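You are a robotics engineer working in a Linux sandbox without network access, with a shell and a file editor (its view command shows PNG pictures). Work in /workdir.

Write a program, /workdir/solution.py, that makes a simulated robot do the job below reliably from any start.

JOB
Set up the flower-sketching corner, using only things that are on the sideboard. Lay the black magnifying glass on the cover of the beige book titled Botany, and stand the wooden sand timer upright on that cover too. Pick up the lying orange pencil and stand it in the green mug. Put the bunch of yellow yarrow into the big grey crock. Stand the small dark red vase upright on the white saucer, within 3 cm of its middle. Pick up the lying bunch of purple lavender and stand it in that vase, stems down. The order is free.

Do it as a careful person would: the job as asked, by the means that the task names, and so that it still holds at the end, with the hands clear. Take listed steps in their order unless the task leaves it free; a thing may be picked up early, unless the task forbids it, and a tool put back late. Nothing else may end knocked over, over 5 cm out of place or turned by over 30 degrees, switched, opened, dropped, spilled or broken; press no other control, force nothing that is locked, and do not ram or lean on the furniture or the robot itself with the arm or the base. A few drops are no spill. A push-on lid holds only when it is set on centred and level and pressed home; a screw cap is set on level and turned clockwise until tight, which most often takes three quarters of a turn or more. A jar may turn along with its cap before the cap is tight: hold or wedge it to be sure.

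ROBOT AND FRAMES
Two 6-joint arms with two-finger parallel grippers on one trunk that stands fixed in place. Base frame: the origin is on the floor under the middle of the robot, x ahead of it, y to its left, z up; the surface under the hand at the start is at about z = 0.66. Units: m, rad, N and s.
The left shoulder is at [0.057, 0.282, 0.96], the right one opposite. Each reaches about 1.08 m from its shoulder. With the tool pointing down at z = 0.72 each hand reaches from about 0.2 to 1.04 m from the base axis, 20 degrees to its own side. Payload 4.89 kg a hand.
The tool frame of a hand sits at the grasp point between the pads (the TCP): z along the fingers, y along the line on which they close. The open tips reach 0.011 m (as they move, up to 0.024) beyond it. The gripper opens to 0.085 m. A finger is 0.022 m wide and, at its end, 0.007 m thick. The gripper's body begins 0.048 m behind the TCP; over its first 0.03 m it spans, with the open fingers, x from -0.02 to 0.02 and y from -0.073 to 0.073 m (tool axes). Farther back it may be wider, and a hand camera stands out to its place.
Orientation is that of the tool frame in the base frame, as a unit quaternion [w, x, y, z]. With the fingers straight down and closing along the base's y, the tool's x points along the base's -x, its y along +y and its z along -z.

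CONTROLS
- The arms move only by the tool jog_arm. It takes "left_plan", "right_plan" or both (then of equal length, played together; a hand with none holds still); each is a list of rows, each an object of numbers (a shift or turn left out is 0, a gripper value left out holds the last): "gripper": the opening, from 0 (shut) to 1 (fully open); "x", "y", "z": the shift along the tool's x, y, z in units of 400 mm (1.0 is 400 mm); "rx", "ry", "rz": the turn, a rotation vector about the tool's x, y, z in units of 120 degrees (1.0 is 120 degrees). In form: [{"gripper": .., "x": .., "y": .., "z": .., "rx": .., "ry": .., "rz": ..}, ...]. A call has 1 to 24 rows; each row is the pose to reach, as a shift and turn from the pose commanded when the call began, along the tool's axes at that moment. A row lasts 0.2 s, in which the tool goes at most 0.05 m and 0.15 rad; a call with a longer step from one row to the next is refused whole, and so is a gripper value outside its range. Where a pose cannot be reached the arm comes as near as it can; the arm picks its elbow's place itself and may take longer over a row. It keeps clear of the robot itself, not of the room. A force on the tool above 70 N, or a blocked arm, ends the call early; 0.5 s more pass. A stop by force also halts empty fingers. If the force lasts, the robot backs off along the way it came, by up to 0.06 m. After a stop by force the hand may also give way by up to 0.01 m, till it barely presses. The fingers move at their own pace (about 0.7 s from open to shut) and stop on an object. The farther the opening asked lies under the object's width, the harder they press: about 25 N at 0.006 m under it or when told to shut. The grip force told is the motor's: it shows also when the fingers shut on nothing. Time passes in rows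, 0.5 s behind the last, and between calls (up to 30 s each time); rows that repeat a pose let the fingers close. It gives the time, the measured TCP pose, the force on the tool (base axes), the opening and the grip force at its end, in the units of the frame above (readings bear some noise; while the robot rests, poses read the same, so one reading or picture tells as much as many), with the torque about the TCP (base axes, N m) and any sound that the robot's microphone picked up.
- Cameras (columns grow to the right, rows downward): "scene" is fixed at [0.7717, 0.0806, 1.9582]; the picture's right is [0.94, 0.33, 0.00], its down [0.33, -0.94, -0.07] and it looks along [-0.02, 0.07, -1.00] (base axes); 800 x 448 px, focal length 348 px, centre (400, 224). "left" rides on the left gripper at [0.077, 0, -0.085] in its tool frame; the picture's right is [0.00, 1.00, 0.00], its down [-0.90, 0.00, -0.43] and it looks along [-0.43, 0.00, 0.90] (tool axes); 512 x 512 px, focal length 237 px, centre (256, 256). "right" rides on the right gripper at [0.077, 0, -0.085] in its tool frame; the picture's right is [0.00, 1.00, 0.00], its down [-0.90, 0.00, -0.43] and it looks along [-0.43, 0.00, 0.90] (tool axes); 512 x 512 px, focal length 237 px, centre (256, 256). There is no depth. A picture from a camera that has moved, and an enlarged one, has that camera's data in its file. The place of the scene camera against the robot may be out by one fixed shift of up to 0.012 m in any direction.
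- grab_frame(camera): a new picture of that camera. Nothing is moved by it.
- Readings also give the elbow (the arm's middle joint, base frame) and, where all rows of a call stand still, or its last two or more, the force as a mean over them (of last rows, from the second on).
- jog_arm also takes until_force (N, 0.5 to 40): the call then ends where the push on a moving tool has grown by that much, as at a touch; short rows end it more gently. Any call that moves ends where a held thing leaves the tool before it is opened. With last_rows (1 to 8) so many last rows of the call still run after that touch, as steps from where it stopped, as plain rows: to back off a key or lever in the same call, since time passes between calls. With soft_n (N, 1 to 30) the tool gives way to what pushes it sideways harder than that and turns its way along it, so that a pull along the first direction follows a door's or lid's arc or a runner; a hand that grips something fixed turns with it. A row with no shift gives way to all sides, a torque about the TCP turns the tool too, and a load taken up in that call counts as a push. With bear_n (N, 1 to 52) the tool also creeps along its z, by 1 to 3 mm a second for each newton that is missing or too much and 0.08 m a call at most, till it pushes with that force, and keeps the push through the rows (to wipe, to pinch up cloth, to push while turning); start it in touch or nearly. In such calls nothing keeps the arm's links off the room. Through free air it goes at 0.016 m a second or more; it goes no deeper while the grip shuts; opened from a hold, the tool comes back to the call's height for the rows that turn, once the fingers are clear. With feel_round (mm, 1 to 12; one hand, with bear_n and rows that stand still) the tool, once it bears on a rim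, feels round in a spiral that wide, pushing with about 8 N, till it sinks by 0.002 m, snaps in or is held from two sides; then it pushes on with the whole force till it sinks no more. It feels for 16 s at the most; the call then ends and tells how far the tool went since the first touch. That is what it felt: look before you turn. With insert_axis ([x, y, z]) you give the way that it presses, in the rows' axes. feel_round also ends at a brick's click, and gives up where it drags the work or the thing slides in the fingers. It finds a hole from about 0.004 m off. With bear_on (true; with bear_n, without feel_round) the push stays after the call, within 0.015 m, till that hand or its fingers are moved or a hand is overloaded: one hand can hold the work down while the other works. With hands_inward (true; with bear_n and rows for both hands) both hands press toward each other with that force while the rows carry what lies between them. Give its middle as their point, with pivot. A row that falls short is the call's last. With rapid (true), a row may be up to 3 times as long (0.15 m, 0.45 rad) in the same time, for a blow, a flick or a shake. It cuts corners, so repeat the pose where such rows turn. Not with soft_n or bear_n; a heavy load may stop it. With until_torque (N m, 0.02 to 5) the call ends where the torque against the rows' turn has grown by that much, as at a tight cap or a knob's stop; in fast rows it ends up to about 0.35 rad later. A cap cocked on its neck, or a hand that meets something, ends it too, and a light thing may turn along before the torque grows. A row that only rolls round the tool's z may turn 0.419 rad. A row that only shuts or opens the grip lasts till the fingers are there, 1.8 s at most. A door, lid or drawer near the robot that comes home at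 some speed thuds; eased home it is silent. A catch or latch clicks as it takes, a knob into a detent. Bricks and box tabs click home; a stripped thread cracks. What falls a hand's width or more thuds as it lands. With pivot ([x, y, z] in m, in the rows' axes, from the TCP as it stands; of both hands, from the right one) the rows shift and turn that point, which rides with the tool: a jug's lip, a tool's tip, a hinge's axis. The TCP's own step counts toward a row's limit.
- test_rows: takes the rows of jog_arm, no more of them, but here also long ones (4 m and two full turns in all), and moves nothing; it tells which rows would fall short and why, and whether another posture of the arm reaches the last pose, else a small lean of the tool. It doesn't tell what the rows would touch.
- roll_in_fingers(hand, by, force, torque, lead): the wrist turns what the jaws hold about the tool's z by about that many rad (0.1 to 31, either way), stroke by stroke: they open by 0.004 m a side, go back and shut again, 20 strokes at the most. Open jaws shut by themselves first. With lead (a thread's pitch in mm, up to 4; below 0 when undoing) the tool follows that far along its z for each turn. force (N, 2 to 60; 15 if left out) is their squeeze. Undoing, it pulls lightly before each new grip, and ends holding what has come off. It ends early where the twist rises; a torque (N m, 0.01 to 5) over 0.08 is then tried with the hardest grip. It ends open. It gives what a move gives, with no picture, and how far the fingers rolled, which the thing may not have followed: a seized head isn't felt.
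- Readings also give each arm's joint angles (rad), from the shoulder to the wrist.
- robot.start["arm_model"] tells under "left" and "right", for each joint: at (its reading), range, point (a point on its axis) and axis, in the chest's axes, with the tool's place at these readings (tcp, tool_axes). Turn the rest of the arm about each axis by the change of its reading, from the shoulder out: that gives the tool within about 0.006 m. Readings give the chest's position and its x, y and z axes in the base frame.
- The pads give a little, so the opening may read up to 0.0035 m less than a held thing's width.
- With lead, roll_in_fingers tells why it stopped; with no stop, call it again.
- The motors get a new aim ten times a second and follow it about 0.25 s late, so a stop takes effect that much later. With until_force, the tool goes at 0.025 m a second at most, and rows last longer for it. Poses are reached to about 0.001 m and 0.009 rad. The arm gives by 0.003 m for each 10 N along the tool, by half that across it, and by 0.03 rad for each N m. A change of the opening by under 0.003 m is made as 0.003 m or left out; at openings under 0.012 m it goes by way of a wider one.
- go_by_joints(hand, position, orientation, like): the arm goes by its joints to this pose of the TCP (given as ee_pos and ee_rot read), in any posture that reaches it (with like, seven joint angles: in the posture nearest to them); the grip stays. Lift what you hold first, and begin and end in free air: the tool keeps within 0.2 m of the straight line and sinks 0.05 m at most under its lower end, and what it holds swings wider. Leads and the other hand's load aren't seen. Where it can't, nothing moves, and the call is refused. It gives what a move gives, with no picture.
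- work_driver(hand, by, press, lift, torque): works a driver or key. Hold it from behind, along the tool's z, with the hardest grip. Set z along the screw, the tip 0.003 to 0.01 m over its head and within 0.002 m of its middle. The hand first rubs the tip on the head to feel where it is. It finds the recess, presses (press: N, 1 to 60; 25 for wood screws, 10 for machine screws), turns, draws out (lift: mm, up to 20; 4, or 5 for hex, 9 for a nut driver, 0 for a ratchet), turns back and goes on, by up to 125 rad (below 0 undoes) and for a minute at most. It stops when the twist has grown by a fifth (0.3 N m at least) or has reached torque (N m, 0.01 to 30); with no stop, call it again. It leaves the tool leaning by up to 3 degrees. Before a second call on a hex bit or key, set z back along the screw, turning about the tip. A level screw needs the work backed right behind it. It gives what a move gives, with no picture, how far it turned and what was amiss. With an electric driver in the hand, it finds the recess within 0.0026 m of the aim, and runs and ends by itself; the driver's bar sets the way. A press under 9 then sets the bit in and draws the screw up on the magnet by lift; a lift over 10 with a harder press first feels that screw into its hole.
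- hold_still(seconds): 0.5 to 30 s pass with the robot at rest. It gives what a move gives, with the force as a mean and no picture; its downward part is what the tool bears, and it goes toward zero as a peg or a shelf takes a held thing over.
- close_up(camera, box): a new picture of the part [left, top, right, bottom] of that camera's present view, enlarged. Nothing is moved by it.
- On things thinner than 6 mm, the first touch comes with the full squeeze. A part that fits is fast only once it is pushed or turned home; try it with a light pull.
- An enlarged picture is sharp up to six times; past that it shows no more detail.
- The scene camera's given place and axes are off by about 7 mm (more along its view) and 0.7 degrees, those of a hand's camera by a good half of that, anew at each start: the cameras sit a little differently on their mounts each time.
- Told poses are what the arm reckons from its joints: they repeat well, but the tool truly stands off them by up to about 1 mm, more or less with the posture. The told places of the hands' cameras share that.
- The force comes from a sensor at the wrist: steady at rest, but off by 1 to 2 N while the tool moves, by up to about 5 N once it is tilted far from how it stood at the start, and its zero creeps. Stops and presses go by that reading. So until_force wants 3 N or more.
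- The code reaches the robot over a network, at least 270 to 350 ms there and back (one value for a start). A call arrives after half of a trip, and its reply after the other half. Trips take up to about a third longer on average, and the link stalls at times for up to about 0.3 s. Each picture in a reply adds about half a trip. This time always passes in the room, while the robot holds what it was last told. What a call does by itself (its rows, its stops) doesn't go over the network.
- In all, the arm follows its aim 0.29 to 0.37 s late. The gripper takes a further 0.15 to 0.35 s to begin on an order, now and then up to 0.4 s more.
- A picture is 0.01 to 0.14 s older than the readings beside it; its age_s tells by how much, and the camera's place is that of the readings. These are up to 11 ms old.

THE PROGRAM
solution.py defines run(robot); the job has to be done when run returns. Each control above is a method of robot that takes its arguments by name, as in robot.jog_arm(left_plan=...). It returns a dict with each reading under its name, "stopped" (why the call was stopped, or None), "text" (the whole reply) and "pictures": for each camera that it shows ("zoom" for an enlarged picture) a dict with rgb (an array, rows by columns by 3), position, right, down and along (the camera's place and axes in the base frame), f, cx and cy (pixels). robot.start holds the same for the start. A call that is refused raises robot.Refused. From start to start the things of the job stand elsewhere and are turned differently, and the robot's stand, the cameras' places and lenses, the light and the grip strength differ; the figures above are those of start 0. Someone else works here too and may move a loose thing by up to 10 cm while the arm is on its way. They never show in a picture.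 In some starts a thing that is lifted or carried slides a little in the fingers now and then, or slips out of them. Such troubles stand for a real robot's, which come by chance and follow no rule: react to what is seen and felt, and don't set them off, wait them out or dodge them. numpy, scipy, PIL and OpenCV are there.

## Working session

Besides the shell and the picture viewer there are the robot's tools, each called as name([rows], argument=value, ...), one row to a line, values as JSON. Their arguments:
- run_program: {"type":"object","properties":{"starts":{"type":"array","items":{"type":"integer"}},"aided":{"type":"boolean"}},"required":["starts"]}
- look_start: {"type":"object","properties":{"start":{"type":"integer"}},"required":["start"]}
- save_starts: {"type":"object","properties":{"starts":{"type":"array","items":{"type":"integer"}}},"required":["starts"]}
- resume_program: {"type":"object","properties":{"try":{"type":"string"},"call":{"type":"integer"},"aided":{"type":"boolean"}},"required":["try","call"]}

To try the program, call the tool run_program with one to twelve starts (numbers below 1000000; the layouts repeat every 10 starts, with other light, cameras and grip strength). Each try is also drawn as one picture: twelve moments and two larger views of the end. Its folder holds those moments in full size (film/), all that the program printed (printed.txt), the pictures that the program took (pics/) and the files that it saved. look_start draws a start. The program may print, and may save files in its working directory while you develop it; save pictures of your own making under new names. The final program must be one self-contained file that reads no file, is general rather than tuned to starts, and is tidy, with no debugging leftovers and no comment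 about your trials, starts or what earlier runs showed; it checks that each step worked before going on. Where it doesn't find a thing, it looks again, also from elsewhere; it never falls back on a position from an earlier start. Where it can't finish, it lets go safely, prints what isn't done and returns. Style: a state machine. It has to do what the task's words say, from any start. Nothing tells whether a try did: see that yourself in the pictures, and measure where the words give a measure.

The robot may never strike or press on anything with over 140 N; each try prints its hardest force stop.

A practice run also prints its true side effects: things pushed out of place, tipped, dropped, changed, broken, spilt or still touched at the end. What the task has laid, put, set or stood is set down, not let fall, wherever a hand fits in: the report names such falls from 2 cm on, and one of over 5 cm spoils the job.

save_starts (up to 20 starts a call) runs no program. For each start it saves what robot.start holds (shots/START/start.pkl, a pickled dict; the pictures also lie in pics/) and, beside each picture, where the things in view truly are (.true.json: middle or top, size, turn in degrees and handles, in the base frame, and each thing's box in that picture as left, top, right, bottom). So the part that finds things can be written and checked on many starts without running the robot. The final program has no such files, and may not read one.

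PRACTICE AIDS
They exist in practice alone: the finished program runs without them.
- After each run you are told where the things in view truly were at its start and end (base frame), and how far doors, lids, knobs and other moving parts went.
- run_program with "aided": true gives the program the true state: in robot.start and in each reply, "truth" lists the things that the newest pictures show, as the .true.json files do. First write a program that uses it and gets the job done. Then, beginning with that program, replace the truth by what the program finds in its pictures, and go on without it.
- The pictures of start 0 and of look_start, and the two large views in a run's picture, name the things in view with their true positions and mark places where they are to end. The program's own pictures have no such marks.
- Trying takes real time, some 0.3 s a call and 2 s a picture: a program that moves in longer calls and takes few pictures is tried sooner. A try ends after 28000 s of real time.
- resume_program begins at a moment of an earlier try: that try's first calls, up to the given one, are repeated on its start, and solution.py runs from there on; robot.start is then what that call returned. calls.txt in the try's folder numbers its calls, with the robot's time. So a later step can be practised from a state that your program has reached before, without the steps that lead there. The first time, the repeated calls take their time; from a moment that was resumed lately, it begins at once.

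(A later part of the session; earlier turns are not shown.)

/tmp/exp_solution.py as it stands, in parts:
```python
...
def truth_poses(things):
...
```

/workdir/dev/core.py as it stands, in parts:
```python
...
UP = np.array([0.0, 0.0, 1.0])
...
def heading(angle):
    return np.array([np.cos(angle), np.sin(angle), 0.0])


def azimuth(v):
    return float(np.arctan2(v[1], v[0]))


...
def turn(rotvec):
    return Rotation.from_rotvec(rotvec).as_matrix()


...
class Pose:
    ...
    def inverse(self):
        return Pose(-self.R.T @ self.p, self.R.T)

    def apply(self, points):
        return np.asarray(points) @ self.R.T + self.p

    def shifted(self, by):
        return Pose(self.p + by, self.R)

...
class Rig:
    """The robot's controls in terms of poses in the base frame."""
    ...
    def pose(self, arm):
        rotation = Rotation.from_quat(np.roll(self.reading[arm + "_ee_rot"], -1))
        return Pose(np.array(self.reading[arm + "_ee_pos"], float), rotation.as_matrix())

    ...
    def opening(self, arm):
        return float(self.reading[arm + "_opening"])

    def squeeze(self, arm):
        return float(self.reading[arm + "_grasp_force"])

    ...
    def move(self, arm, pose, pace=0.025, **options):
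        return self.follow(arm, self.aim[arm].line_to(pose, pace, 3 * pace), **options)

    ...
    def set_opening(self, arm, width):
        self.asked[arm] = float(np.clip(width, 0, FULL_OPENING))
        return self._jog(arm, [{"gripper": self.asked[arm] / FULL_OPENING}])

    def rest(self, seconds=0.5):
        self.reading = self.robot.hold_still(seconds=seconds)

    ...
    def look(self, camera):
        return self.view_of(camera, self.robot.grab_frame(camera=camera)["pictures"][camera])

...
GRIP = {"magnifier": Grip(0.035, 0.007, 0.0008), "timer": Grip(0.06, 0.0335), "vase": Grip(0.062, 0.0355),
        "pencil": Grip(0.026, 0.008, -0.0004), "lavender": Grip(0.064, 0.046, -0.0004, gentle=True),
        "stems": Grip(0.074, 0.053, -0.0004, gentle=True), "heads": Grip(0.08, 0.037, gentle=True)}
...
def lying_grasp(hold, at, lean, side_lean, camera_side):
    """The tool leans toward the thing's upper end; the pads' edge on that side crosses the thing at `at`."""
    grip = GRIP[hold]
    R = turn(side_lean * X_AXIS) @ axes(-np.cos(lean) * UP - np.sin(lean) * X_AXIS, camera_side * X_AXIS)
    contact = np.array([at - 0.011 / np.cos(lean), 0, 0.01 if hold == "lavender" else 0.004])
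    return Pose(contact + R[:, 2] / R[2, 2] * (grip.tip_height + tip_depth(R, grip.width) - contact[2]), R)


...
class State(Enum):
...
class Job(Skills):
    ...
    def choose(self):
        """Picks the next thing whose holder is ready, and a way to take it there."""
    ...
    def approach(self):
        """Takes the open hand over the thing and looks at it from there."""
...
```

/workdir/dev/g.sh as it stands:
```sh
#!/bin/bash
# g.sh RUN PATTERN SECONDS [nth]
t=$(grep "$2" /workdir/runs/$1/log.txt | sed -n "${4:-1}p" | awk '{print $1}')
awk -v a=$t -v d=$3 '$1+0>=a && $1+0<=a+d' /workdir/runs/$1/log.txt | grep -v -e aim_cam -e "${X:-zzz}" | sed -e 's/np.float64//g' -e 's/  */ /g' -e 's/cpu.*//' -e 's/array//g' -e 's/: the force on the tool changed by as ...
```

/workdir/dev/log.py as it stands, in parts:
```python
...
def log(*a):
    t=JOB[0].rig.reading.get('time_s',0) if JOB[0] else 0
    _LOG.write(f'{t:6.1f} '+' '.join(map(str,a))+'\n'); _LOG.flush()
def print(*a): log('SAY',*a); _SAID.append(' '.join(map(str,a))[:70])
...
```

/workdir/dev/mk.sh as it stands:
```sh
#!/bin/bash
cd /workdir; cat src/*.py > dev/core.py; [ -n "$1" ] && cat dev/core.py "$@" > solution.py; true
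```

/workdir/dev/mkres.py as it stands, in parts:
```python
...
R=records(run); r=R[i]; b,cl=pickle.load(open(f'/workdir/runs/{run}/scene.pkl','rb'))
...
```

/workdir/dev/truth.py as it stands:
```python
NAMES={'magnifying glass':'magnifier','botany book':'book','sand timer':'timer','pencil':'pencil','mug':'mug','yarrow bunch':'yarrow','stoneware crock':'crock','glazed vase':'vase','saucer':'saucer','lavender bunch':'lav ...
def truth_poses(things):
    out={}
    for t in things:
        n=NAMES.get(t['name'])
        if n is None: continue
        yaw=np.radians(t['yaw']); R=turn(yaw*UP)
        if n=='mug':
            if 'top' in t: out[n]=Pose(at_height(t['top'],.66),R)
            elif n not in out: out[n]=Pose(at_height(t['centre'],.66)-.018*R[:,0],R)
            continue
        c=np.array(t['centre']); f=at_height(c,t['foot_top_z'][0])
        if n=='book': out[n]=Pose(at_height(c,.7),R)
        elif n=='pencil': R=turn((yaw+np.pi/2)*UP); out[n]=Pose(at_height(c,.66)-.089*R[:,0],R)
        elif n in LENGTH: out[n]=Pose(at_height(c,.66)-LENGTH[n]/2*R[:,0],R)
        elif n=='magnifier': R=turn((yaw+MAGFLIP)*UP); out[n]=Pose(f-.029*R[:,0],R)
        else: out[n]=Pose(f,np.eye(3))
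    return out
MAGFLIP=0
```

```bash
cd /workdir; cat > /tmp/e2.py <<'E'
def run(robot):
    rig=Rig(robot); arm='right'; out=[]
    def g(w):
        t=rig.reading['time_s']; st=rig.set_opening(arm,w/1000); o,f=rig.opening(arm)*1000,rig.squeeze(arm)
        return f"{w}:{o:.1f}/{f:.0f}"+('!' if st else '')+f"t{rig.reading['time_s']-t:.1f}"
    def r(): rig.rest(); return f">{rig.opening(arm)*1000:.1f}/{rig.squeeze(arm):.0f}"
    rig.rest()
    for k,kw in enumerate((dict(by=.1,force=6),dict(by=-.1,force=6),dict(by=-.1,force=8,lead=-.1))):
        t=rig.reading['time_s']; P=rig.pose(arm); rig.reading=R=robot.roll_in_fingers(hand=arm,**kw); D=P.inverse()@rig.pose(arm); rig.aim[arm]=rig.pose(arm)
        out+=[f"t{R['time_s']-t:.1f} {rig.opening(arm)*1000:.1f}/{rig.squeeze(arm):.1f}",(D.p*1000).round(1),Rotation.from_matrix(D.R).as_rotvec().round(2),[x[:200] for x in R['text'].split('\n') if not x.startswith(('left','right','chest','time'))],r(),g(64),'\n']
    print(*out)
E
bash dev/mk.sh /tmp/e2.py
```

```text
(no output)
```

resume_program(try="029_start46", call=155)

```text
start 46: the program ran to its end; ended at 378 s after 10 calls; force stops 0; side effects: cut lavender broken; picture: runs/039_start46/film.png
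truly, at the start (base frame, m): magnifying glass middle [0.467, -0.169, 0.664], turned 126.0 degrees; botany book middle [0.738, -0.272, 0.696], turned -36.0 degrees; sand timer middle [0.68, 0.204, 0.7], turned 46.0 degrees; pencil middle [0.241, 0.127, 0.664], turned 45.0 degrees; mug top [0.36, 0.435, 0.667], turned 14.0 degrees; yarrow bunch middle [0.4, 0.176, 0.678], turned -49.0 degrees; stoneware crock middle [0.867, -0.077, 0.779], turned -45.0 degrees; glazed vase middle [0.733, 0.033, 0.715], turned -32.0 degrees; saucer middle [0.525, -0.052, 0.669], turned -142.0 degrees; lavender bunch middle [0.535, 0.198, 0.671], turned 139.0 degrees
truly, at the end (base frame, m): magnifying glass middle [0.718, -0.303, 0.704], turned 134.0 degrees; botany book middle [0.738, -0.272, 0.696], turned -36.0 degrees; sand timer middle [0.765, -0.246, 0.74], turned 16.0 degrees; pencil middle [0.241, 0.127, 0.664], turned 45.0 degrees; mug top [0.36, 0.435, 0.667], turned 14.0 degrees; yarrow bunch middle [0.87, -0.089, 0.746], turned -130.0 degrees; stoneware crock middle [0.867, -0.077, 0.779], turned -45.0 degrees; glazed vase middle [0.525, -0.049, 0.72], turned -33.0 degrees; saucer middle [0.525, -0.052, 0.669], turned -141.0 degrees; lavender bunch middle [0.539, 0.198, 0.671], turned 142.0 degrees; mug middle [0.377, 0.439, 0.707], turned 14.0 degrees; mint bunch middle [0.229, 0.376, 0.67], turned 127.0 degrees
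t6.6 48.4/0.1 [ 0.8  0.1 -1.6] [-0.   0.   0.1] ['fingers rolled: 0.105', 'strokes: 1'] >48.4/0 64:64.4/0t1.3 
 t5.9 43.6/0.0 [-0.1 -0.5 -1.7] [ 0.  -0.  -0.1] ['fingers rolled: -0.105', 'strokes: 1'] >43.6/0 64:64.4/0t1.6 
 t5.9 41.9/0.0 [0.5 0.2 0.2] [-0.    0.01 -0.1 ] ['fingers rolled: -0.105', 'strokes: 1'] >41.9/0 64:64.1/0t1.8
```

```bash
cd /workdir; bash dev/g.sh 029_start46 'GRASP timer' 14 1; grep 'plan timer' runs/029_start46/log.txt | cut -c1-60; sed -n '48,58p' runs/029_start46/calls.txt | tr '\n' ';'
```

```text
 119.5 end approach ([0.68, 0.204, 0.7], 46.0, 0) 
 119.5 GRASP timer call 47
 121.2 see timer #20x1 0.47/1.00 [0.676 0.205 0.66 ] 0 match_in_place
 125.0 see timer #21x1 0.40/1.00 [0.675 0.205 0.66 ] 0 match_in_place
 127.4 grip r 0.0: 33.7/34.4
 127.4 holds (True, 0.0337, 34.4)
 130.9 holds (True, 0.0337, 35.0)
 130.9 end grasp ([0.68, 0.204, 0.771], 46.0, 0) 
 130.9 CARRY timer call 54

 107.3   plan timer right flip 1.0 cost 1.2 lean 20 side -1.
48 121.2 s jog_arm;49 121.6 s grab_frame;50 125.0 s jog_arm;51 125.3 s grab_frame;52 127.4 s jog_arm;53 129.2 s jog_arm;54 130.9 s jog_arm;55 133.4 s jog_arm;56 138.0 s jog_arm;57 140.4 s jog_arm;58 140.7 s grab_frame;
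```

```bash
cd /workdir; cat > /tmp/e2.py <<'E'
def run(robot):
    rig=Rig(robot); arm='right'; out=[]
    def g(w):
        t=rig.reading['time_s']; st=rig.set_opening(arm,w/1000); o,f=rig.opening(arm)*1000,rig.squeeze(arm)
        return f"{o:.1f}/{f:.0f}"+('!' if st else '')+f"t{rig.reading['time_s']-t:.1f}"
    def r(): rig.rest(); return f">{rig.squeeze(arm):.0f}"
    rig.rest()
    for w in (35.6,35.2,34.8,34.4,34.0,33.6,33.2,32.8,32.2,31.5):
        out.append(f'\n{w}:')
        for k in range(6): g(w+(4,4,4,18,18,18)[k]); out+=[g(w)+r()]
    open('log.txt','w').write(' '.join(out))
E
bash dev/mk.sh /tmp/e2.py
```

```text
(no output)
```

resume_program(try="029_start46", call=51)

```text
start 46: the program ran to its end; ended at 411 s after 181 calls; force stops 0; side effects: sand timer is still touched; picture: runs/040_start46/film.png
truly, at the start (base frame, m): magnifying glass middle [0.467, -0.169, 0.664], turned 126.0 degrees; botany book middle [0.738, -0.272, 0.696], turned -36.0 degrees; sand timer middle [0.68, 0.204, 0.7], turned 46.0 degrees; pencil middle [0.241, 0.127, 0.664], turned 45.0 degrees; mug top [0.36, 0.435, 0.667], turned 14.0 degrees; yarrow bunch middle [0.4, 0.176, 0.678], turned -49.0 degrees; stoneware crock middle [0.867, -0.077, 0.779], turned -45.0 degrees; glazed vase middle [0.733, 0.033, 0.715], turned -32.0 degrees; saucer middle [0.525, -0.052, 0.669], turned -142.0 degrees; lavender bunch middle [0.535, 0.198, 0.671], turned 139.0 degrees
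truly, at the end (base frame, m): magnifying glass middle [0.718, -0.303, 0.704], turned 134.0 degrees; botany book middle [0.738, -0.272, 0.696], turned -36.0 degrees; sand timer middle [0.68, 0.205, 0.701], turned 46.0 degrees; pencil middle [0.241, 0.127, 0.664], turned 45.0 degrees; mug top [0.36, 0.435, 0.667], turned 14.0 degrees; yarrow bunch middle [0.4, 0.176, 0.678], turned -49.0 degrees; stoneware crock middle [0.867, -0.077, 0.779], turned -45.0 degrees; glazed vase middle [0.733, 0.033, 0.715], turned -32.0 degrees; saucer middle [0.525, -0.052, 0.669], turned -142.0 degrees; lavender bunch middle [0.535, 0.198, 0.671], turned 139.0 degrees; red vase top [0.733, 0.033, 0.665], turned -32.0 degrees; mug middle [0.377, 0.439, 0.707], turned 14.0 degrees
truly, parts that move: right sideboard door turns from 0 (shut) to 100 (open) degrees: 0 at the start, 0 to 0 on the way, 0 at the end
```

```bash
cd /workdir; cat runs/040_start46/log.txt
```

```text
35.6: 36.0/0t1.4>0 36.0/0t1.6>0 36.0/0t1.6>0 36.0/0t1.8>0 36.0/0t1.9>0 36.0/0t1.6>0 
35.2: 35.3/0t1.8>0 35.3/0t1.9>0 35.3/0t1.8>0 35.3/0t1.5>0 35.3/0t1.6>0 35.3/0t1.7>0 
34.8: 35.3/0t1.6>0 35.3/0t1.6>0 35.3/0t1.4>0 35.3/0t1.7>0 35.3/0t1.6>0 35.3/0t2.0>0 
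34.4: 34.0/0t1.9>0 34.0/0t1.9>0 34.0/0t1.9>0 34.0/0t1.5>0 34.0/0t1.7>0 34.0/0t1.5>0 
34.0: 34.0/0t1.8>0 34.0/0t1.9>0 34.0/0t2.0>0 34.0/0t1.5>0 34.0/0t1.8>0 34.0/0t1.6>0 
33.6: 34.0/0t1.6>0 34.0/0t1.4>0 34.0/0t1.4>0 34.0/0t1.5>0 34.0/0t1.6>0 34.0/0t1.6>0 
33.2: 33.7/1t1.8>1 33.7/1t1.6>1 33.7/0t1.7>0 33.7/0t1.6>1 33.7/0t1.6>0 33.7/0t1.7>0 
32.8: 33.7/2t1.9>2 33.7/1t1.6>1 33.7/2t1.8>3 33.7/0t1.8>0 33.7/2t1.6>3 33.7/1t1.5>1 
32.2: 41.9/0!t2.3>0 36.7/0t1.8>3 33.7/3t1.8>3 33.7/3t1.9>4 33.7/4t1.5>3 33.7/4t1.5>4 
31.5: 33.7/9t1.7>9 33.7/8t1.8>9 33.7/8t1.3>8 33.7/9t1.8>9 33.7/9t1.5>9 33.7/9t1.5>9
```

```bash
cd /workdir; cat > /tmp/e2.py <<'E'
def run(robot):
    rig=Rig(robot); arm='right'; out=[]
    def g(w):
        t=rig.reading['time_s']; st=rig.set_opening(arm,w/1000); o,f=rig.opening(arm)*1000,rig.squeeze(arm); t=rig.reading['time_s']-t
        odd=st or t>2.15 or f>13 or (abs(o-max(w,33.7))>1.2)
        return f"[{o:.1f}/{f:.0f}"+('!' if st else '')+f"t{t:.1f}]" if odd else f'{f:.0f}'
    rig.rest()
    for w in (33.0,32.7,32.5,32.3,32.1,31.9,31.6,31.2,30.7):
        out.append(f'\n{w}:')
        for k in range(16):
            a=g(w+(4,8)[k//8]); out+=[('o'+a) if a[0]=='[' else '',g(w)]
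            if out[-1][0]=='[': rig.rest(1.5)
    open('log.txt','w').write(' '.join(filter(None,out)))
E
bash dev/mk.sh /tmp/e2.py
```

```text
(no output)
```

resume_program(try="029_start46", call=51)

```text
start 46: the program ran to its end; ended at 680 s after 311 calls; force stops 0; side effects: sand timer is still touched; picture: runs/041_start46/film.png
truly, at the start (base frame, m): magnifying glass middle [0.467, -0.169, 0.664], turned 126.0 degrees; botany book middle [0.738, -0.272, 0.696], turned -36.0 degrees; sand timer middle [0.68, 0.204, 0.7], turned 46.0 degrees; pencil middle [0.241, 0.127, 0.664], turned 45.0 degrees; mug top [0.36, 0.435, 0.667], turned 14.0 degrees; yarrow bunch middle [0.4, 0.176, 0.678], turned -49.0 degrees; stoneware crock middle [0.867, -0.077, 0.779], turned -45.0 degrees; glazed vase middle [0.733, 0.033, 0.715], turned -32.0 degrees; saucer middle [0.525, -0.052, 0.669], turned -142.0 degrees; lavender bunch middle [0.535, 0.198, 0.671], turned 139.0 degrees
truly, at the end (base frame, m): magnifying glass middle [0.718, -0.303, 0.704], turned 134.0 degrees; botany book middle [0.738, -0.272, 0.696], turned -36.0 degrees; sand timer middle [0.68, 0.205, 0.701], turned 47.0 degrees; pencil middle [0.241, 0.127, 0.664], turned 45.0 degrees; mug top [0.36, 0.435, 0.667], turned 14.0 degrees; yarrow bunch middle [0.4, 0.176, 0.678], turned -49.0 degrees; stoneware crock middle [0.867, -0.077, 0.779], turned -45.0 degrees; glazed vase middle [0.733, 0.033, 0.715], turned -32.0 degrees; saucer middle [0.525, -0.052, 0.669], turned -142.0 degrees; lavender bunch middle [0.535, 0.198, 0.671], turned 139.0 degrees; red vase top [0.733, 0.033, 0.665], turned -32.0 degrees; mug middle [0.377, 0.439, 0.707], turned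 14.0 degrees
```

```bash
cd /workdir; cat runs/041_start46/log.txt
```

```text
33.0: 1 1 1 2 1 1 0 3 1 0 2 1 1 3 1 0 
32.7: 2 1 3 1 2 1 2 1 3 1 2 1 3 1 3 0 
32.5: 3 4 4 1 3 3 3 1 2 3 3 3 1 3 3 3 
32.3: 3 4 4 3 3 4 3 4 4 4 3 3 3 3 3 3 
32.1: 3 3 3 3 3 3 3 3 3 3 3 4 3 4 3 4 
31.9: [33.7/4t2.4] [33.7/5t2.7] 13 4 4 4 [33.7/13t1.9] [33.7/4t2.4] [33.7/4t2.5] [33.7/4t2.6] [33.7/5t2.5] [33.7/5t2.5] [33.7/4t2.4] [33.7/4t2.4] [33.7/5t2.3] [33.7/5t2.7] 
31.6: [33.7/7t2.6] [33.7/7t2.9] o[35.6/0t2.7] [33.7/7t2.3] [33.7/13t1.4] [33.7/7t2.2] [33.7/8t2.2] 8 7 [33.7/7t2.3] 9 9 8 [33.7/7t2.3] [33.7/7t2.4] 8 [33.7/6t2.3] 
31.2: 9 8 9 9 9 8 8 9 9 8 8 9 9 8 8 9 
30.7: 12 10 10 10 10 10 10 10 10 10 10 9 10 10 9 10
```

```bash
cd /workdir; cat > /tmp/e2.py <<'E'
def run(robot):
    rig=Rig(robot); arm='right'; out=[]; P=rig.pose(arm); X=heading(np.radians(139)); Y=np.cross(UP,X)
    def g(w):
        t=rig.reading['time_s']; st=rig.set_opening(arm,w/1000); o,f=rig.opening(arm)*1000,rig.squeeze(arm); t=rig.reading['time_s']-t
        return o,f,f"{w:.1f}:{o-w:.1f}/{f:.0f}"+('!' if st else '')+('t' if t>2.15 else '')
    for k in range(8):
        rig.move(arm,P.shifted(.0009*UP+.001*(-1)**k*Y*(k>0)+.002*(k//2)*X),.005)
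        w=49.5; first=True
        for i in range(14):
            if not first:
                o,f,txt=g(max(o,w)+4.5)
                if f>1 or '!' in txt or 't' in txt: out.append('o'+txt)
            first=False
            o,f,txt=g(w)
            if f>.5 or o-w>1 or '!' in txt: out.append(txt)
            if o-w>2.5 and f>6.5: break
            w=o-3.5 if f>1.2 and o-w>.6 else w-1
        rig.rest(2); out.append(f'>{rig.opening(arm)*1000-w:.1f}/{rig.squeeze(arm):.0f}\n'); g(62)
    open('log.txt','w').write(' '.join(out))
E
bash dev/mk.sh /tmp/e2.py
```

```text
(no output)
```

resume_program(try="029_start46", call=155)

```text
start 46: the program ran to its end; ended at 652 s after 176 calls; force stops 0; side effects: cut lavender broken; picture: runs/042_start46/film.png
truly, at the start (base frame, m): magnifying glass middle [0.467, -0.169, 0.664], turned 126.0 degrees; botany book middle [0.738, -0.272, 0.696], turned -36.0 degrees; sand timer middle [0.68, 0.204, 0.7], turned 46.0 degrees; pencil middle [0.241, 0.127, 0.664], turned 45.0 degrees; mug top [0.36, 0.435, 0.667], turned 14.0 degrees; yarrow bunch middle [0.4, 0.176, 0.678], turned -49.0 degrees; stoneware crock middle [0.867, -0.077, 0.779], turned -45.0 degrees; glazed vase middle [0.733, 0.033, 0.715], turned -32.0 degrees; saucer middle [0.525, -0.052, 0.669], turned -142.0 degrees; lavender bunch middle [0.535, 0.198, 0.671], turned 139.0 degrees
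truly, at the end (base frame, m): magnifying glass middle [0.718, -0.303, 0.704], turned 134.0 degrees; botany book middle [0.738, -0.272, 0.696], turned -36.0 degrees; sand timer middle [0.765, -0.246, 0.74], turned 16.0 degrees; pencil middle [0.241, 0.127, 0.664], turned 45.0 degrees; mug top [0.36, 0.435, 0.667], turned 14.0 degrees; yarrow bunch middle [0.87, -0.089, 0.746], turned -130.0 degrees; stoneware crock middle [0.867, -0.077, 0.779], turned -45.0 degrees; glazed vase middle [0.525, -0.049, 0.72], turned -33.0 degrees; saucer middle [0.525, -0.052, 0.669], turned -141.0 degrees; lavender bunch middle [0.534, 0.178, 0.671], turned 126.0 degrees; mug middle [0.377, 0.439, 0.707], turned 14.0 degrees; mint bunch middle [0.229, 0.376, 0.67], turned 127.0 degrees
```

```bash
cd /workdir; cat runs/042_start46/log.txt
```

```text
48.5:-0.1/1 47.5:0.6/2 46.5:0.7/4 43.7:2.4/8t 42.6:2.9/9t >2.9/9
 47.5:0.6/1 46.5:0.7/0!t 45.5:0.6/2 42.6:1.0/1!t 41.6:1.2/3 39.3:1.9/10t 37.7:3.5/12 >3.5/12
 43.5:1.0/1 42.5:1.1/3 40.1:1.5/5!t 38.1:2.8/8t >2.8/8
 42.5:0.7/2 39.7:1.5/8t 37.7:3.2/11 >3.2/11
 42.5:1.1/1 40.1:1.5/6t 38.1:2.8/11t >2.8/11
 42.5:-0.9/6t 41.5:-0.3/8 40.5:1.1/6t 38.1:2.8/11t >2.8/11
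 42.5:-0.9/7 41.5:-1.5/23! 40.5:0.7/8!t 37.7:1.9/8t o44.1:-0.2/0t 36.1:2.8/12t >2.8/11
 41.5:0.1/1 40.5:0.7/2 37.7:1.9/6t 36.1:2.8/11t >2.8/10
```

```bash
cd /workdir; grep -n 'APPROACH lavender\|CHOOSE' runs/029_start46/log.txt | sed -n 4,7p; cat > /tmp/e1.py <<'E'
KEY={'lavender':'lavender bunch','yarrow':'yarrow bunch'}
def true_pose(s,arm,name): s.rig.look(arm); return truth_poses(TRUTH.values())[name]
def probe(s,arm,name,hold,at,lean,tip,w0,yaw=0,side=0,cam=-1):
    rig=s.rig; GRIP[hold]=replace(GRIP[hold],tip_height=tip/1000,width=(w0-4)/1000)
    T=true_pose(s,arm,name); G=lying_grasp(hold,at,np.radians(lean),np.radians(side),cam); G=Pose(G.p,turn(np.radians(yaw)*UP)@G.R)
    P=(T@G).shifted(ERR[0]*UP); rig.set_opening(arm,min(.085,w0/1000+.018)); rig.move(arm,P.shifted(.035*UP),.015); rig.move(arm,P,.012)
    out=[]; w=w0
    for k in range(9):
        st=rig.set_opening(arm,w/1000); o,f=rig.opening(arm)*1000,rig.squeeze(arm)
        if f>.8 or st: out.append(f"{o:.1f}/{f:.0f}"+'!'*bool(st))
        if f>14 and o-w>3: break
        w-=3.1
    T2=true_pose(s,arm,name); t=TRUTH[KEY[name]]
    log('RESULT',at,lean,tip,yaw,side,':',*out,'turn',round(np.degrees(azimuth(T.R.T@T2.R[:,0]))),'tilt',t['tilt'],'z',t['centre'][2],'dx',round(1000*T.inverse().apply(T2.apply([.1,0,0]))[0]-100))
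    rig.set_opening(arm,min(.085,w0/1000+.018)); rig.move(arm,P.shifted(.04*UP),.015)
ERR=[0.0006]
def experiment(s):
    s.choose(); s.approach(); arm=s.transfer.arm
    for lean,at,tip,side in [(0,.165,0,0),(0,.175,0,0),(0,.185,0,0),(0,.195,0,0),(0,.175,2,0),(0,.175,4,0),(0,.175,7,0),(0,.175,10,0),(0,.185,10,0),(0,.195,7,0),(0,.205,0,0),(10,.175,0,0),(10,.185,0,0),(10,.195,0,0),(20,.185,0,0),(20,.195,0,0),(20,.205,0,0),(0,.18,0,5),(0,.18,0,-5)]:
        probe(s,arm,'lavender','lavender',at,lean,tip,52,side=side)
    return State.DONE
E
python3 dev/mkres.py 029_start46 44 "magnifier timer yarrow vase" /tmp/e1.py
```

```text
137: 277.6 CHOOSE yarrow call 119
165: 325.9 CHOOSE vase call 143
167: 325.9 APPROACH lavender call 143
196: 380.3 CHOOSE lavender call 173
```

resume_program(try="029_start46", call=143, aided=true)

```text
start 46: the program ran to its end; ended at 781 s after 281 calls; force stops 0; side effects: cut lavender broken; picture: runs/043_start46/film.png
truly, at the start (base frame, m): magnifying glass middle [0.467, -0.169, 0.664], turned 126.0 degrees; botany book middle [0.738, -0.272, 0.696], turned -36.0 degrees; sand timer middle [0.68, 0.204, 0.7], turned 46.0 degrees; pencil middle [0.241, 0.127, 0.664], turned 45.0 degrees; mug top [0.36, 0.435, 0.667], turned 14.0 degrees; yarrow bunch middle [0.4, 0.176, 0.678], turned -49.0 degrees; stoneware crock middle [0.867, -0.077, 0.779], turned -45.0 degrees; glazed vase middle [0.733, 0.033, 0.715], turned -32.0 degrees; saucer middle [0.525, -0.052, 0.669], turned -142.0 degrees; lavender bunch middle [0.535, 0.198, 0.671], turned 139.0 degrees
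truly, at the end (base frame, m): magnifying glass middle [0.718, -0.303, 0.704], turned 134.0 degrees; botany book middle [0.738, -0.272, 0.696], turned -36.0 degrees; sand timer middle [0.765, -0.246, 0.74], turned 16.0 degrees; pencil middle [0.241, 0.127, 0.664], turned 45.0 degrees; mug top [0.36, 0.435, 0.667], turned 14.0 degrees; yarrow bunch middle [0.87, -0.089, 0.746], turned -130.0 degrees; stoneware crock middle [0.867, -0.077, 0.779], turned -45.0 degrees; glazed vase middle [0.525, -0.049, 0.72], turned -33.0 degrees; saucer middle [0.525, -0.052, 0.669], turned -141.0 degrees; lavender bunch middle [0.521, 0.173, 0.671], turned 116.0 degrees; red vase top [0.525, -0.049, 0.67], turned -33.0 degrees; mug middle [0.377, 0.439, 0.707], turned 14.0 degrees; mint bunch middle [0.229, 0.376, 0.67], turned 127.0 degrees
Not done: the lavender stands in the vase | Not done: the pencil stands in the mug
```

```bash
cd /workdir; grep -e RESULT -e Error runs/043_start46/log.txt | cut -c15-
```

```text
0.165 0 0 0 0 : 45.5/6 44.8/7 43.2/14 40.0/13 37.6/16 turn 0 tilt 2 z 0.671 dx -1
0.175 0 0 0 0 : 41.9/4 41.2/4 39.6/14 37.6/16 turn 0 tilt 2 z 0.672 dx -1
0.185 0 0 0 0 : 41.9/4 39.6/11 38.9/21 turn 1 tilt 2 z 0.671 dx 0
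0.195 0 0 0 0 : 42.5/3 41.6/5 40.0/14 turn 0 tilt 2 z 0.672 dx 0
0.175 0 2 0 0 : 38.9/7 37.6/17 turn 1 tilt 2 z 0.671 dx -1
0.175 0 4 0 0 : 40.0/1 38.9/10 37.6/17 turn 0 tilt 2 z 0.671 dx 0
0.175 0 7 0 0 : 37.3/3 35.3/8! 29.5/2 28.8/4 turn 0 tilt 2 z 0.671 dx 0
0.175 0 10 0 0 : 29.5/5 28.8/7 turn 1 tilt 2 z 0.671 dx 0
0.185 0 10 0 0 : 32.4/2 30.8/4 30.1/7 turn 0 tilt 3 z 0.672 dx 0
0.195 0 7 0 0 : 40.0/1 40.0/2 36.7/14 turn -3 tilt 5 z 0.673 dx -2
0.205 0 0 0 0 : 45.5/1 41.6/0! 36.4/2 30.8/4 29.5/7 turn -6 tilt 40 z 0.675 dx -2
0.175 10 0 0 0 : 41.6/1 40.0/3 38.3/7 37.6/16 turn 0 tilt 2 z 0.671 dx 1
0.185 10 0 0 0 : 44.5/1 42.5/2 39.6/11 38.9/21 turn 0 tilt 2 z 0.671 dx 0
0.195 10 0 0 0 : 41.9/2 41.2/6 39.6/14 38.9/21 turn -3 tilt 3 z 0.672 dx 0
0.185 20 0 0 0 : 41.6/3 41.2/3 39.6/11 38.9/21 turn 0 tilt 2 z 0.672 dx -1
0.195 20 0 0 0 : 41.6/1 39.6/3 38.0/6 37.3/16 turn -7 tilt 5 z 0.673 dx -1
0.205 20 0 0 0 : 41.6/1 39.2/2 36.4/4 35.6/10 31.1/2 30.1/10 turn -9 tilt 22 z 0.677 dx -1
0.18 0 0 0 5 : 48.8/1 43.2/1 40.3/2 38.9/8 38.0/19 turn 0 tilt 2 z 0.672 dx 0
0.18 0 0 0 -5 : 46.1/1 43.2/2 40.3/2 38.9/6 37.6/18 turn 1 tilt 4 z 0.673 dx 0
```

```bash
cd /workdir; python3 - <<'E'
s=open('/tmp/e1.py').read()
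i=s.index('ERR=[')
open('/tmp/e1lib.py','w').write(s[:i]+'ERR=[0.0]\n')
open('/tmp/e1.py','w').write('''
def experiment(s):
    s.choose(); s.approach(); arm=s.transfer.arm
    for lean,at,tip,yaw,w0 in [(0,.085,1,0,34),(0,.10,1,0,43),(0,.115,1,0,52),(0,.13,1,0,61),(0,.145,1,0,70),(0,.13,5,0,61),(0,.13,9,0,61),(0,.13,13,0,61),(10,.13,1,0,61),(10,.13,1,8,61),(10,.13,1,-8,61),(10,.13,1,16,61),(10,.13,1,-16,61),(20,.13,1,0,61),(-10,.13,1,0,61),(0,.155,1,0,76),(0,.07,1,0,28)]:
        probe(s,arm,'yarrow','stems',at,lean,tip,w0,yaw=yaw)
    return State.DONE
''')
E
python3 dev/mkres.py 029_start40 31 "magnifier timer" /tmp/e1lib.py /tmp/e1.py
```

```text
(no output)
```

resume_program(try="029_start40", call=78, aided=true)

```text
start 40: the program ran to its end; ended at 594 s after 251 calls; force stops 0; side effects: pencil near was dragged, not carried; picture: runs/044_start40/film.png
truly, at the start (base frame, m): magnifying glass middle [0.772, 0.004, 0.664], turned 54.0 degrees; botany book middle [0.773, -0.237, 0.696], turned -36.0 degrees; sand timer middle [0.727, 0.198, 0.7], turned 89.0 degrees; pencil middle [0.276, 0.162, 0.664], turned 45.0 degrees; yarrow bunch middle [0.435, 0.211, 0.678], turned -49.0 degrees; stoneware crock middle [0.969, -0.066, 0.779], turned 126.0 degrees; glazed vase middle [0.616, 0.067, 0.715], turned 80.0 degrees; saucer middle [0.489, -0.094, 0.669], turned -133.0 degrees; lavender bunch middle [0.525, 0.402, 0.671], turned 161.0 degrees; red vase top [0.616, 0.067, 0.665], turned 80.0 degrees
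truly, at the end (base frame, m): magnifying glass middle [0.795, -0.21, 0.704], turned -30.0 degrees; botany book middle [0.773, -0.237, 0.696], turned -36.0 degrees; sand timer middle [0.755, -0.267, 0.74], turned 60.0 degrees; pencil middle [0.251, 0.122, 0.664], turned -144.0 degrees; yarrow bunch middle [0.405, 0.1, 0.677], turned 37.0 degrees; stoneware crock middle [0.969, -0.066, 0.779], turned 126.0 degrees; glazed vase middle [0.616, 0.067, 0.715], turned 80.0 degrees; saucer middle [0.489, -0.094, 0.669], turned -133.0 degrees; lavender bunch middle [0.525, 0.402, 0.671], turned 161.0 degrees; red vase top [0.616, 0.067, 0.665], turned 80.0 degrees; middle sideboard door middle [0.232, 0.11, 0.399], turned to 0.0 degrees (shut 0.0, open 100.0); mint bunch middle [0.264, 0.411, 0.67], turned 127.0 degrees
truly, parts that move: right sideboard door turns from 0 (shut) to 100 (open) degrees: 0 at the start, 0 to 0 on the way, 0 at the end; middle sideboard door turns from 0 (shut) to 100 (open) degrees: 0 at the start, 0 to 0 on the way, 0 at the end
Not done: the yarrow is in the crock | Not done: the vase stands on the saucer | Not done: the lavender stands in the vase | Not done: the pencil stands in the mug
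```

```bash
cd /workdir; grep -e RESULT -e Error runs/044_start40/log.txt | cut -c15-
```

```text
0.085 0 1 0 0 : 18.8/1 16.5/4 14.5/5 13.3/16 turn -2 tilt 3 z 0.678 dx 5
0.1 0 1 0 0 : 37.1/1 31.9/3 29.9/8 28.1/14 25.2/13 23.2/17 turn 9 tilt 47 z 0.687 dx 2
0.115 0 1 0 0 : 49.3/1 46.7/4 45.5/9 44.7/16 turn 7 tilt 2 z 0.677 dx 4
0.13 0 1 0 0 : 49.3/3 48.1/7 46.4/14 turn 13 tilt 3 z 0.677 dx 6
0.145 0 1 0 0 : 65.3/2 62.9/7 61.5/15 turn -1 tilt 3 z 0.677 dx 0
0.13 0 5 0 0 : 49.6/3 48.1/7 46.7/15 turn 12 tilt 2 z 0.677 dx 5
0.13 0 9 0 0 : 49.9/3 48.4/10 46.1/11 45.2/17 turn 7 tilt 6 z 0.677 dx 0
0.13 0 13 0 0 : 46.7/5 45.2/7 43.2/14 42.0/20 turn 4 tilt 4 z 0.678 dx 2
0.13 10 1 0 0 : 48.7/3 47.6/7 46.4/12 45.2/18 turn 12 tilt 3 z 0.677 dx 5
0.13 10 1 8 0 : 54.8/2 53.6/5 52.5/11 51.3/17 turn 13 tilt 3 z 0.677 dx -4
0.13 10 1 -8 0 : 49.9/6 48.4/10 47.6/17 turn 1 tilt 3 z 0.677 dx 0
0.13 10 1 16 0 : 55.1/2 48.4/1 47.3/4 44.7/8 41.5/7 40.9/17 turn 31 tilt 3 z 0.677 dx 21
0.13 10 1 -16 0 : 48.7/1 47.3/6 46.1/12 44.7/19 turn -4 tilt 3 z 0.677 dx 3
0.13 20 1 0 0 : 50.5/6 48.7/11 48.1/18 turn 8 tilt 3 z 0.677 dx 1
0.13 -10 1 0 0 : 48.4/2 46.1/2 44.4/6 42.9/11 42.0/20 turn 17 tilt 2 z 0.677 dx 7
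0.155 0 1 0 0 : 68.4/4 66.7/10 66.1/17 turn 0 tilt 3 z 0.677 dx -1
0.07 0 1 0 0 : 11.9/6 11.6/17 turn 1 tilt 2 z 0.677 dx 0
```

```bash
cd /workdir; sed -i 's/if f>14 and o-w>3: break/if f>FMAX[0] and o-w>3: break/' /tmp/e1lib.py; echo 'FMAX=[14]' >> /tmp/e1lib.py; cat > /tmp/e1.py <<'E'
def experiment(s):
    s.choose(); s.approach(); arm=s.transfer.arm
    FMAX[0]=22
    probe(s,arm,'yarrow','stems',.155,0,1,70)
    FMAX[0]=9
    for lean,at,tip,yaw,w0 in [(0,.15,1,0,70),(0,.16,1,0,74),(0,.165,1,0,77),(0,.155,6,0,72),(0,.155,10,0,72),(0,.155,14,0,72),(0,.155,18,0,72),(0,.14,1,0,66),(10,.155,1,0,72),(-10,.155,1,0,72),(20,.155,1,0,72)]:
        probe(s,arm,'yarrow','stems',at,lean,tip,w0,yaw=yaw)
    return State.DONE
E
python3 dev/mkres.py 029_start40 31 "magnifier timer" /tmp/e1lib.py /tmp/e1.py
```

```text
(no output)
```

resume_program(try="029_start40", call=78, aided=true)

```text
start 40: the program ran to its end; ended at 452 s after 163 calls; force stops 0; side effects: cut yarrow broken; picture: runs/045_start40/film.png
truly, at the start (base frame, m): magnifying glass middle [0.772, 0.004, 0.664], turned 54.0 degrees; botany book middle [0.773, -0.237, 0.696], turned -36.0 degrees; sand timer middle [0.727, 0.198, 0.7], turned 89.0 degrees; pencil middle [0.276, 0.162, 0.664], turned 45.0 degrees; yarrow bunch middle [0.435, 0.211, 0.678], turned -49.0 degrees; stoneware crock middle [0.969, -0.066, 0.779], turned 126.0 degrees; glazed vase middle [0.616, 0.067, 0.715], turned 80.0 degrees; saucer middle [0.489, -0.094, 0.669], turned -133.0 degrees; lavender bunch middle [0.525, 0.402, 0.671], turned 161.0 degrees; red vase top [0.616, 0.067, 0.665], turned 80.0 degrees
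truly, at the end (base frame, m): magnifying glass middle [0.795, -0.21, 0.704], turned -30.0 degrees; botany book middle [0.773, -0.237, 0.696], turned -36.0 degrees; sand timer middle [0.755, -0.267, 0.74], turned 60.0 degrees; pencil middle [0.276, 0.162, 0.664], turned 45.0 degrees; yarrow bunch middle [0.474, 0.173, 0.678], turned -71.0 degrees; stoneware crock middle [0.969, -0.066, 0.779], turned 126.0 degrees; glazed vase middle [0.616, 0.067, 0.715], turned 80.0 degrees; saucer middle [0.489, -0.094, 0.669], turned -133.0 degrees; lavender bunch middle [0.525, 0.402, 0.671], turned 161.0 degrees; red vase top [0.616, 0.067, 0.665], turned 80.0 degrees; mint bunch middle [0.264, 0.411, 0.67], turned 127.0 degrees; middle sideboard door middle [0.232, 0.11, 0.399], turned to 0.0 degrees (shut 0.0, open 100.0)
truly, parts that move: middle sideboard door turns from 0 (shut) to 100 (open) degrees: 0 at the start, 0 to 0 on the way, 0 at the end
Not done: the yarrow is in the crock | Not done: the vase stands on the saucer | Not done: the lavender stands in the vase | Not done: the pencil stands in the mug
```

```bash
cd /workdir; grep -e RESULT -e Error runs/045_start40/log.txt | cut -c15-; grep -h 'grip . 0.0' runs/029_start40/log.txt | head -3
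```

```text
0.155 0 1 0 0 : 66.1/2 73.7/0! 62.9/6 61.5/11 59.7/15 57.1/18 53.9/18 51.6/19 turn 1 tilt 1 z 0.678 dx 16
0.15 0 1 0 0 : 62.3/5 60.9/10 turn -1 tilt 1 z 0.678 dx 0
0.16 0 1 0 0 : 71.6/1 69.6/5 67.6/9 66.4/15 turn 0 tilt 1 z 0.678 dx 0
0.165 0 1 0 0 : 71.6/1 69.6/5 67.6/9 66.1/14 turn -5 tilt 3 z 0.679 dx 3
0.155 0 6 0 0 : 63.5/20 65.5/6 64.1/14 turn -1 tilt 1 z 0.678 dx 1
0.155 0 10 0 0 : 59.7/1 56.3/2 54.8/5 52.5/7 47.6/2! turn -6 tilt 31 z 0.685 dx 2
0.155 0 14 0 0 : 57.7/3 56.3/7 55.1/15 turn 0 tilt 1 z 0.678 dx -1
0.155 0 18 0 0 : 57.7/3 56.0/7 54.8/15 turn -1 tilt 1 z 0.678 dx 0
0.14 0 1 0 0 : 56.8/1 52.8/25 53.6/10 turn 0 tilt 1 z 0.678 dx 0
0.155 10 1 0 0 : 67.3/1! 66.1/9 turn 0 tilt 1 z 0.678 dx 0
0.155 -10 1 0 0 : 65.3/6! 63.2/10 turn 1 tilt 1 z 0.678 dx 0
0.155 20 1 0 0 : 69.9/2 68.4/6 66.7/14 turn -1 tilt 1 z 0.678 dx 0
  91.6     grip r 0.0: 7.2/34.2
 128.9     grip r 0.0: 33.6/33.7
 476.6     grip l 0.0: 35.1/34.8
```

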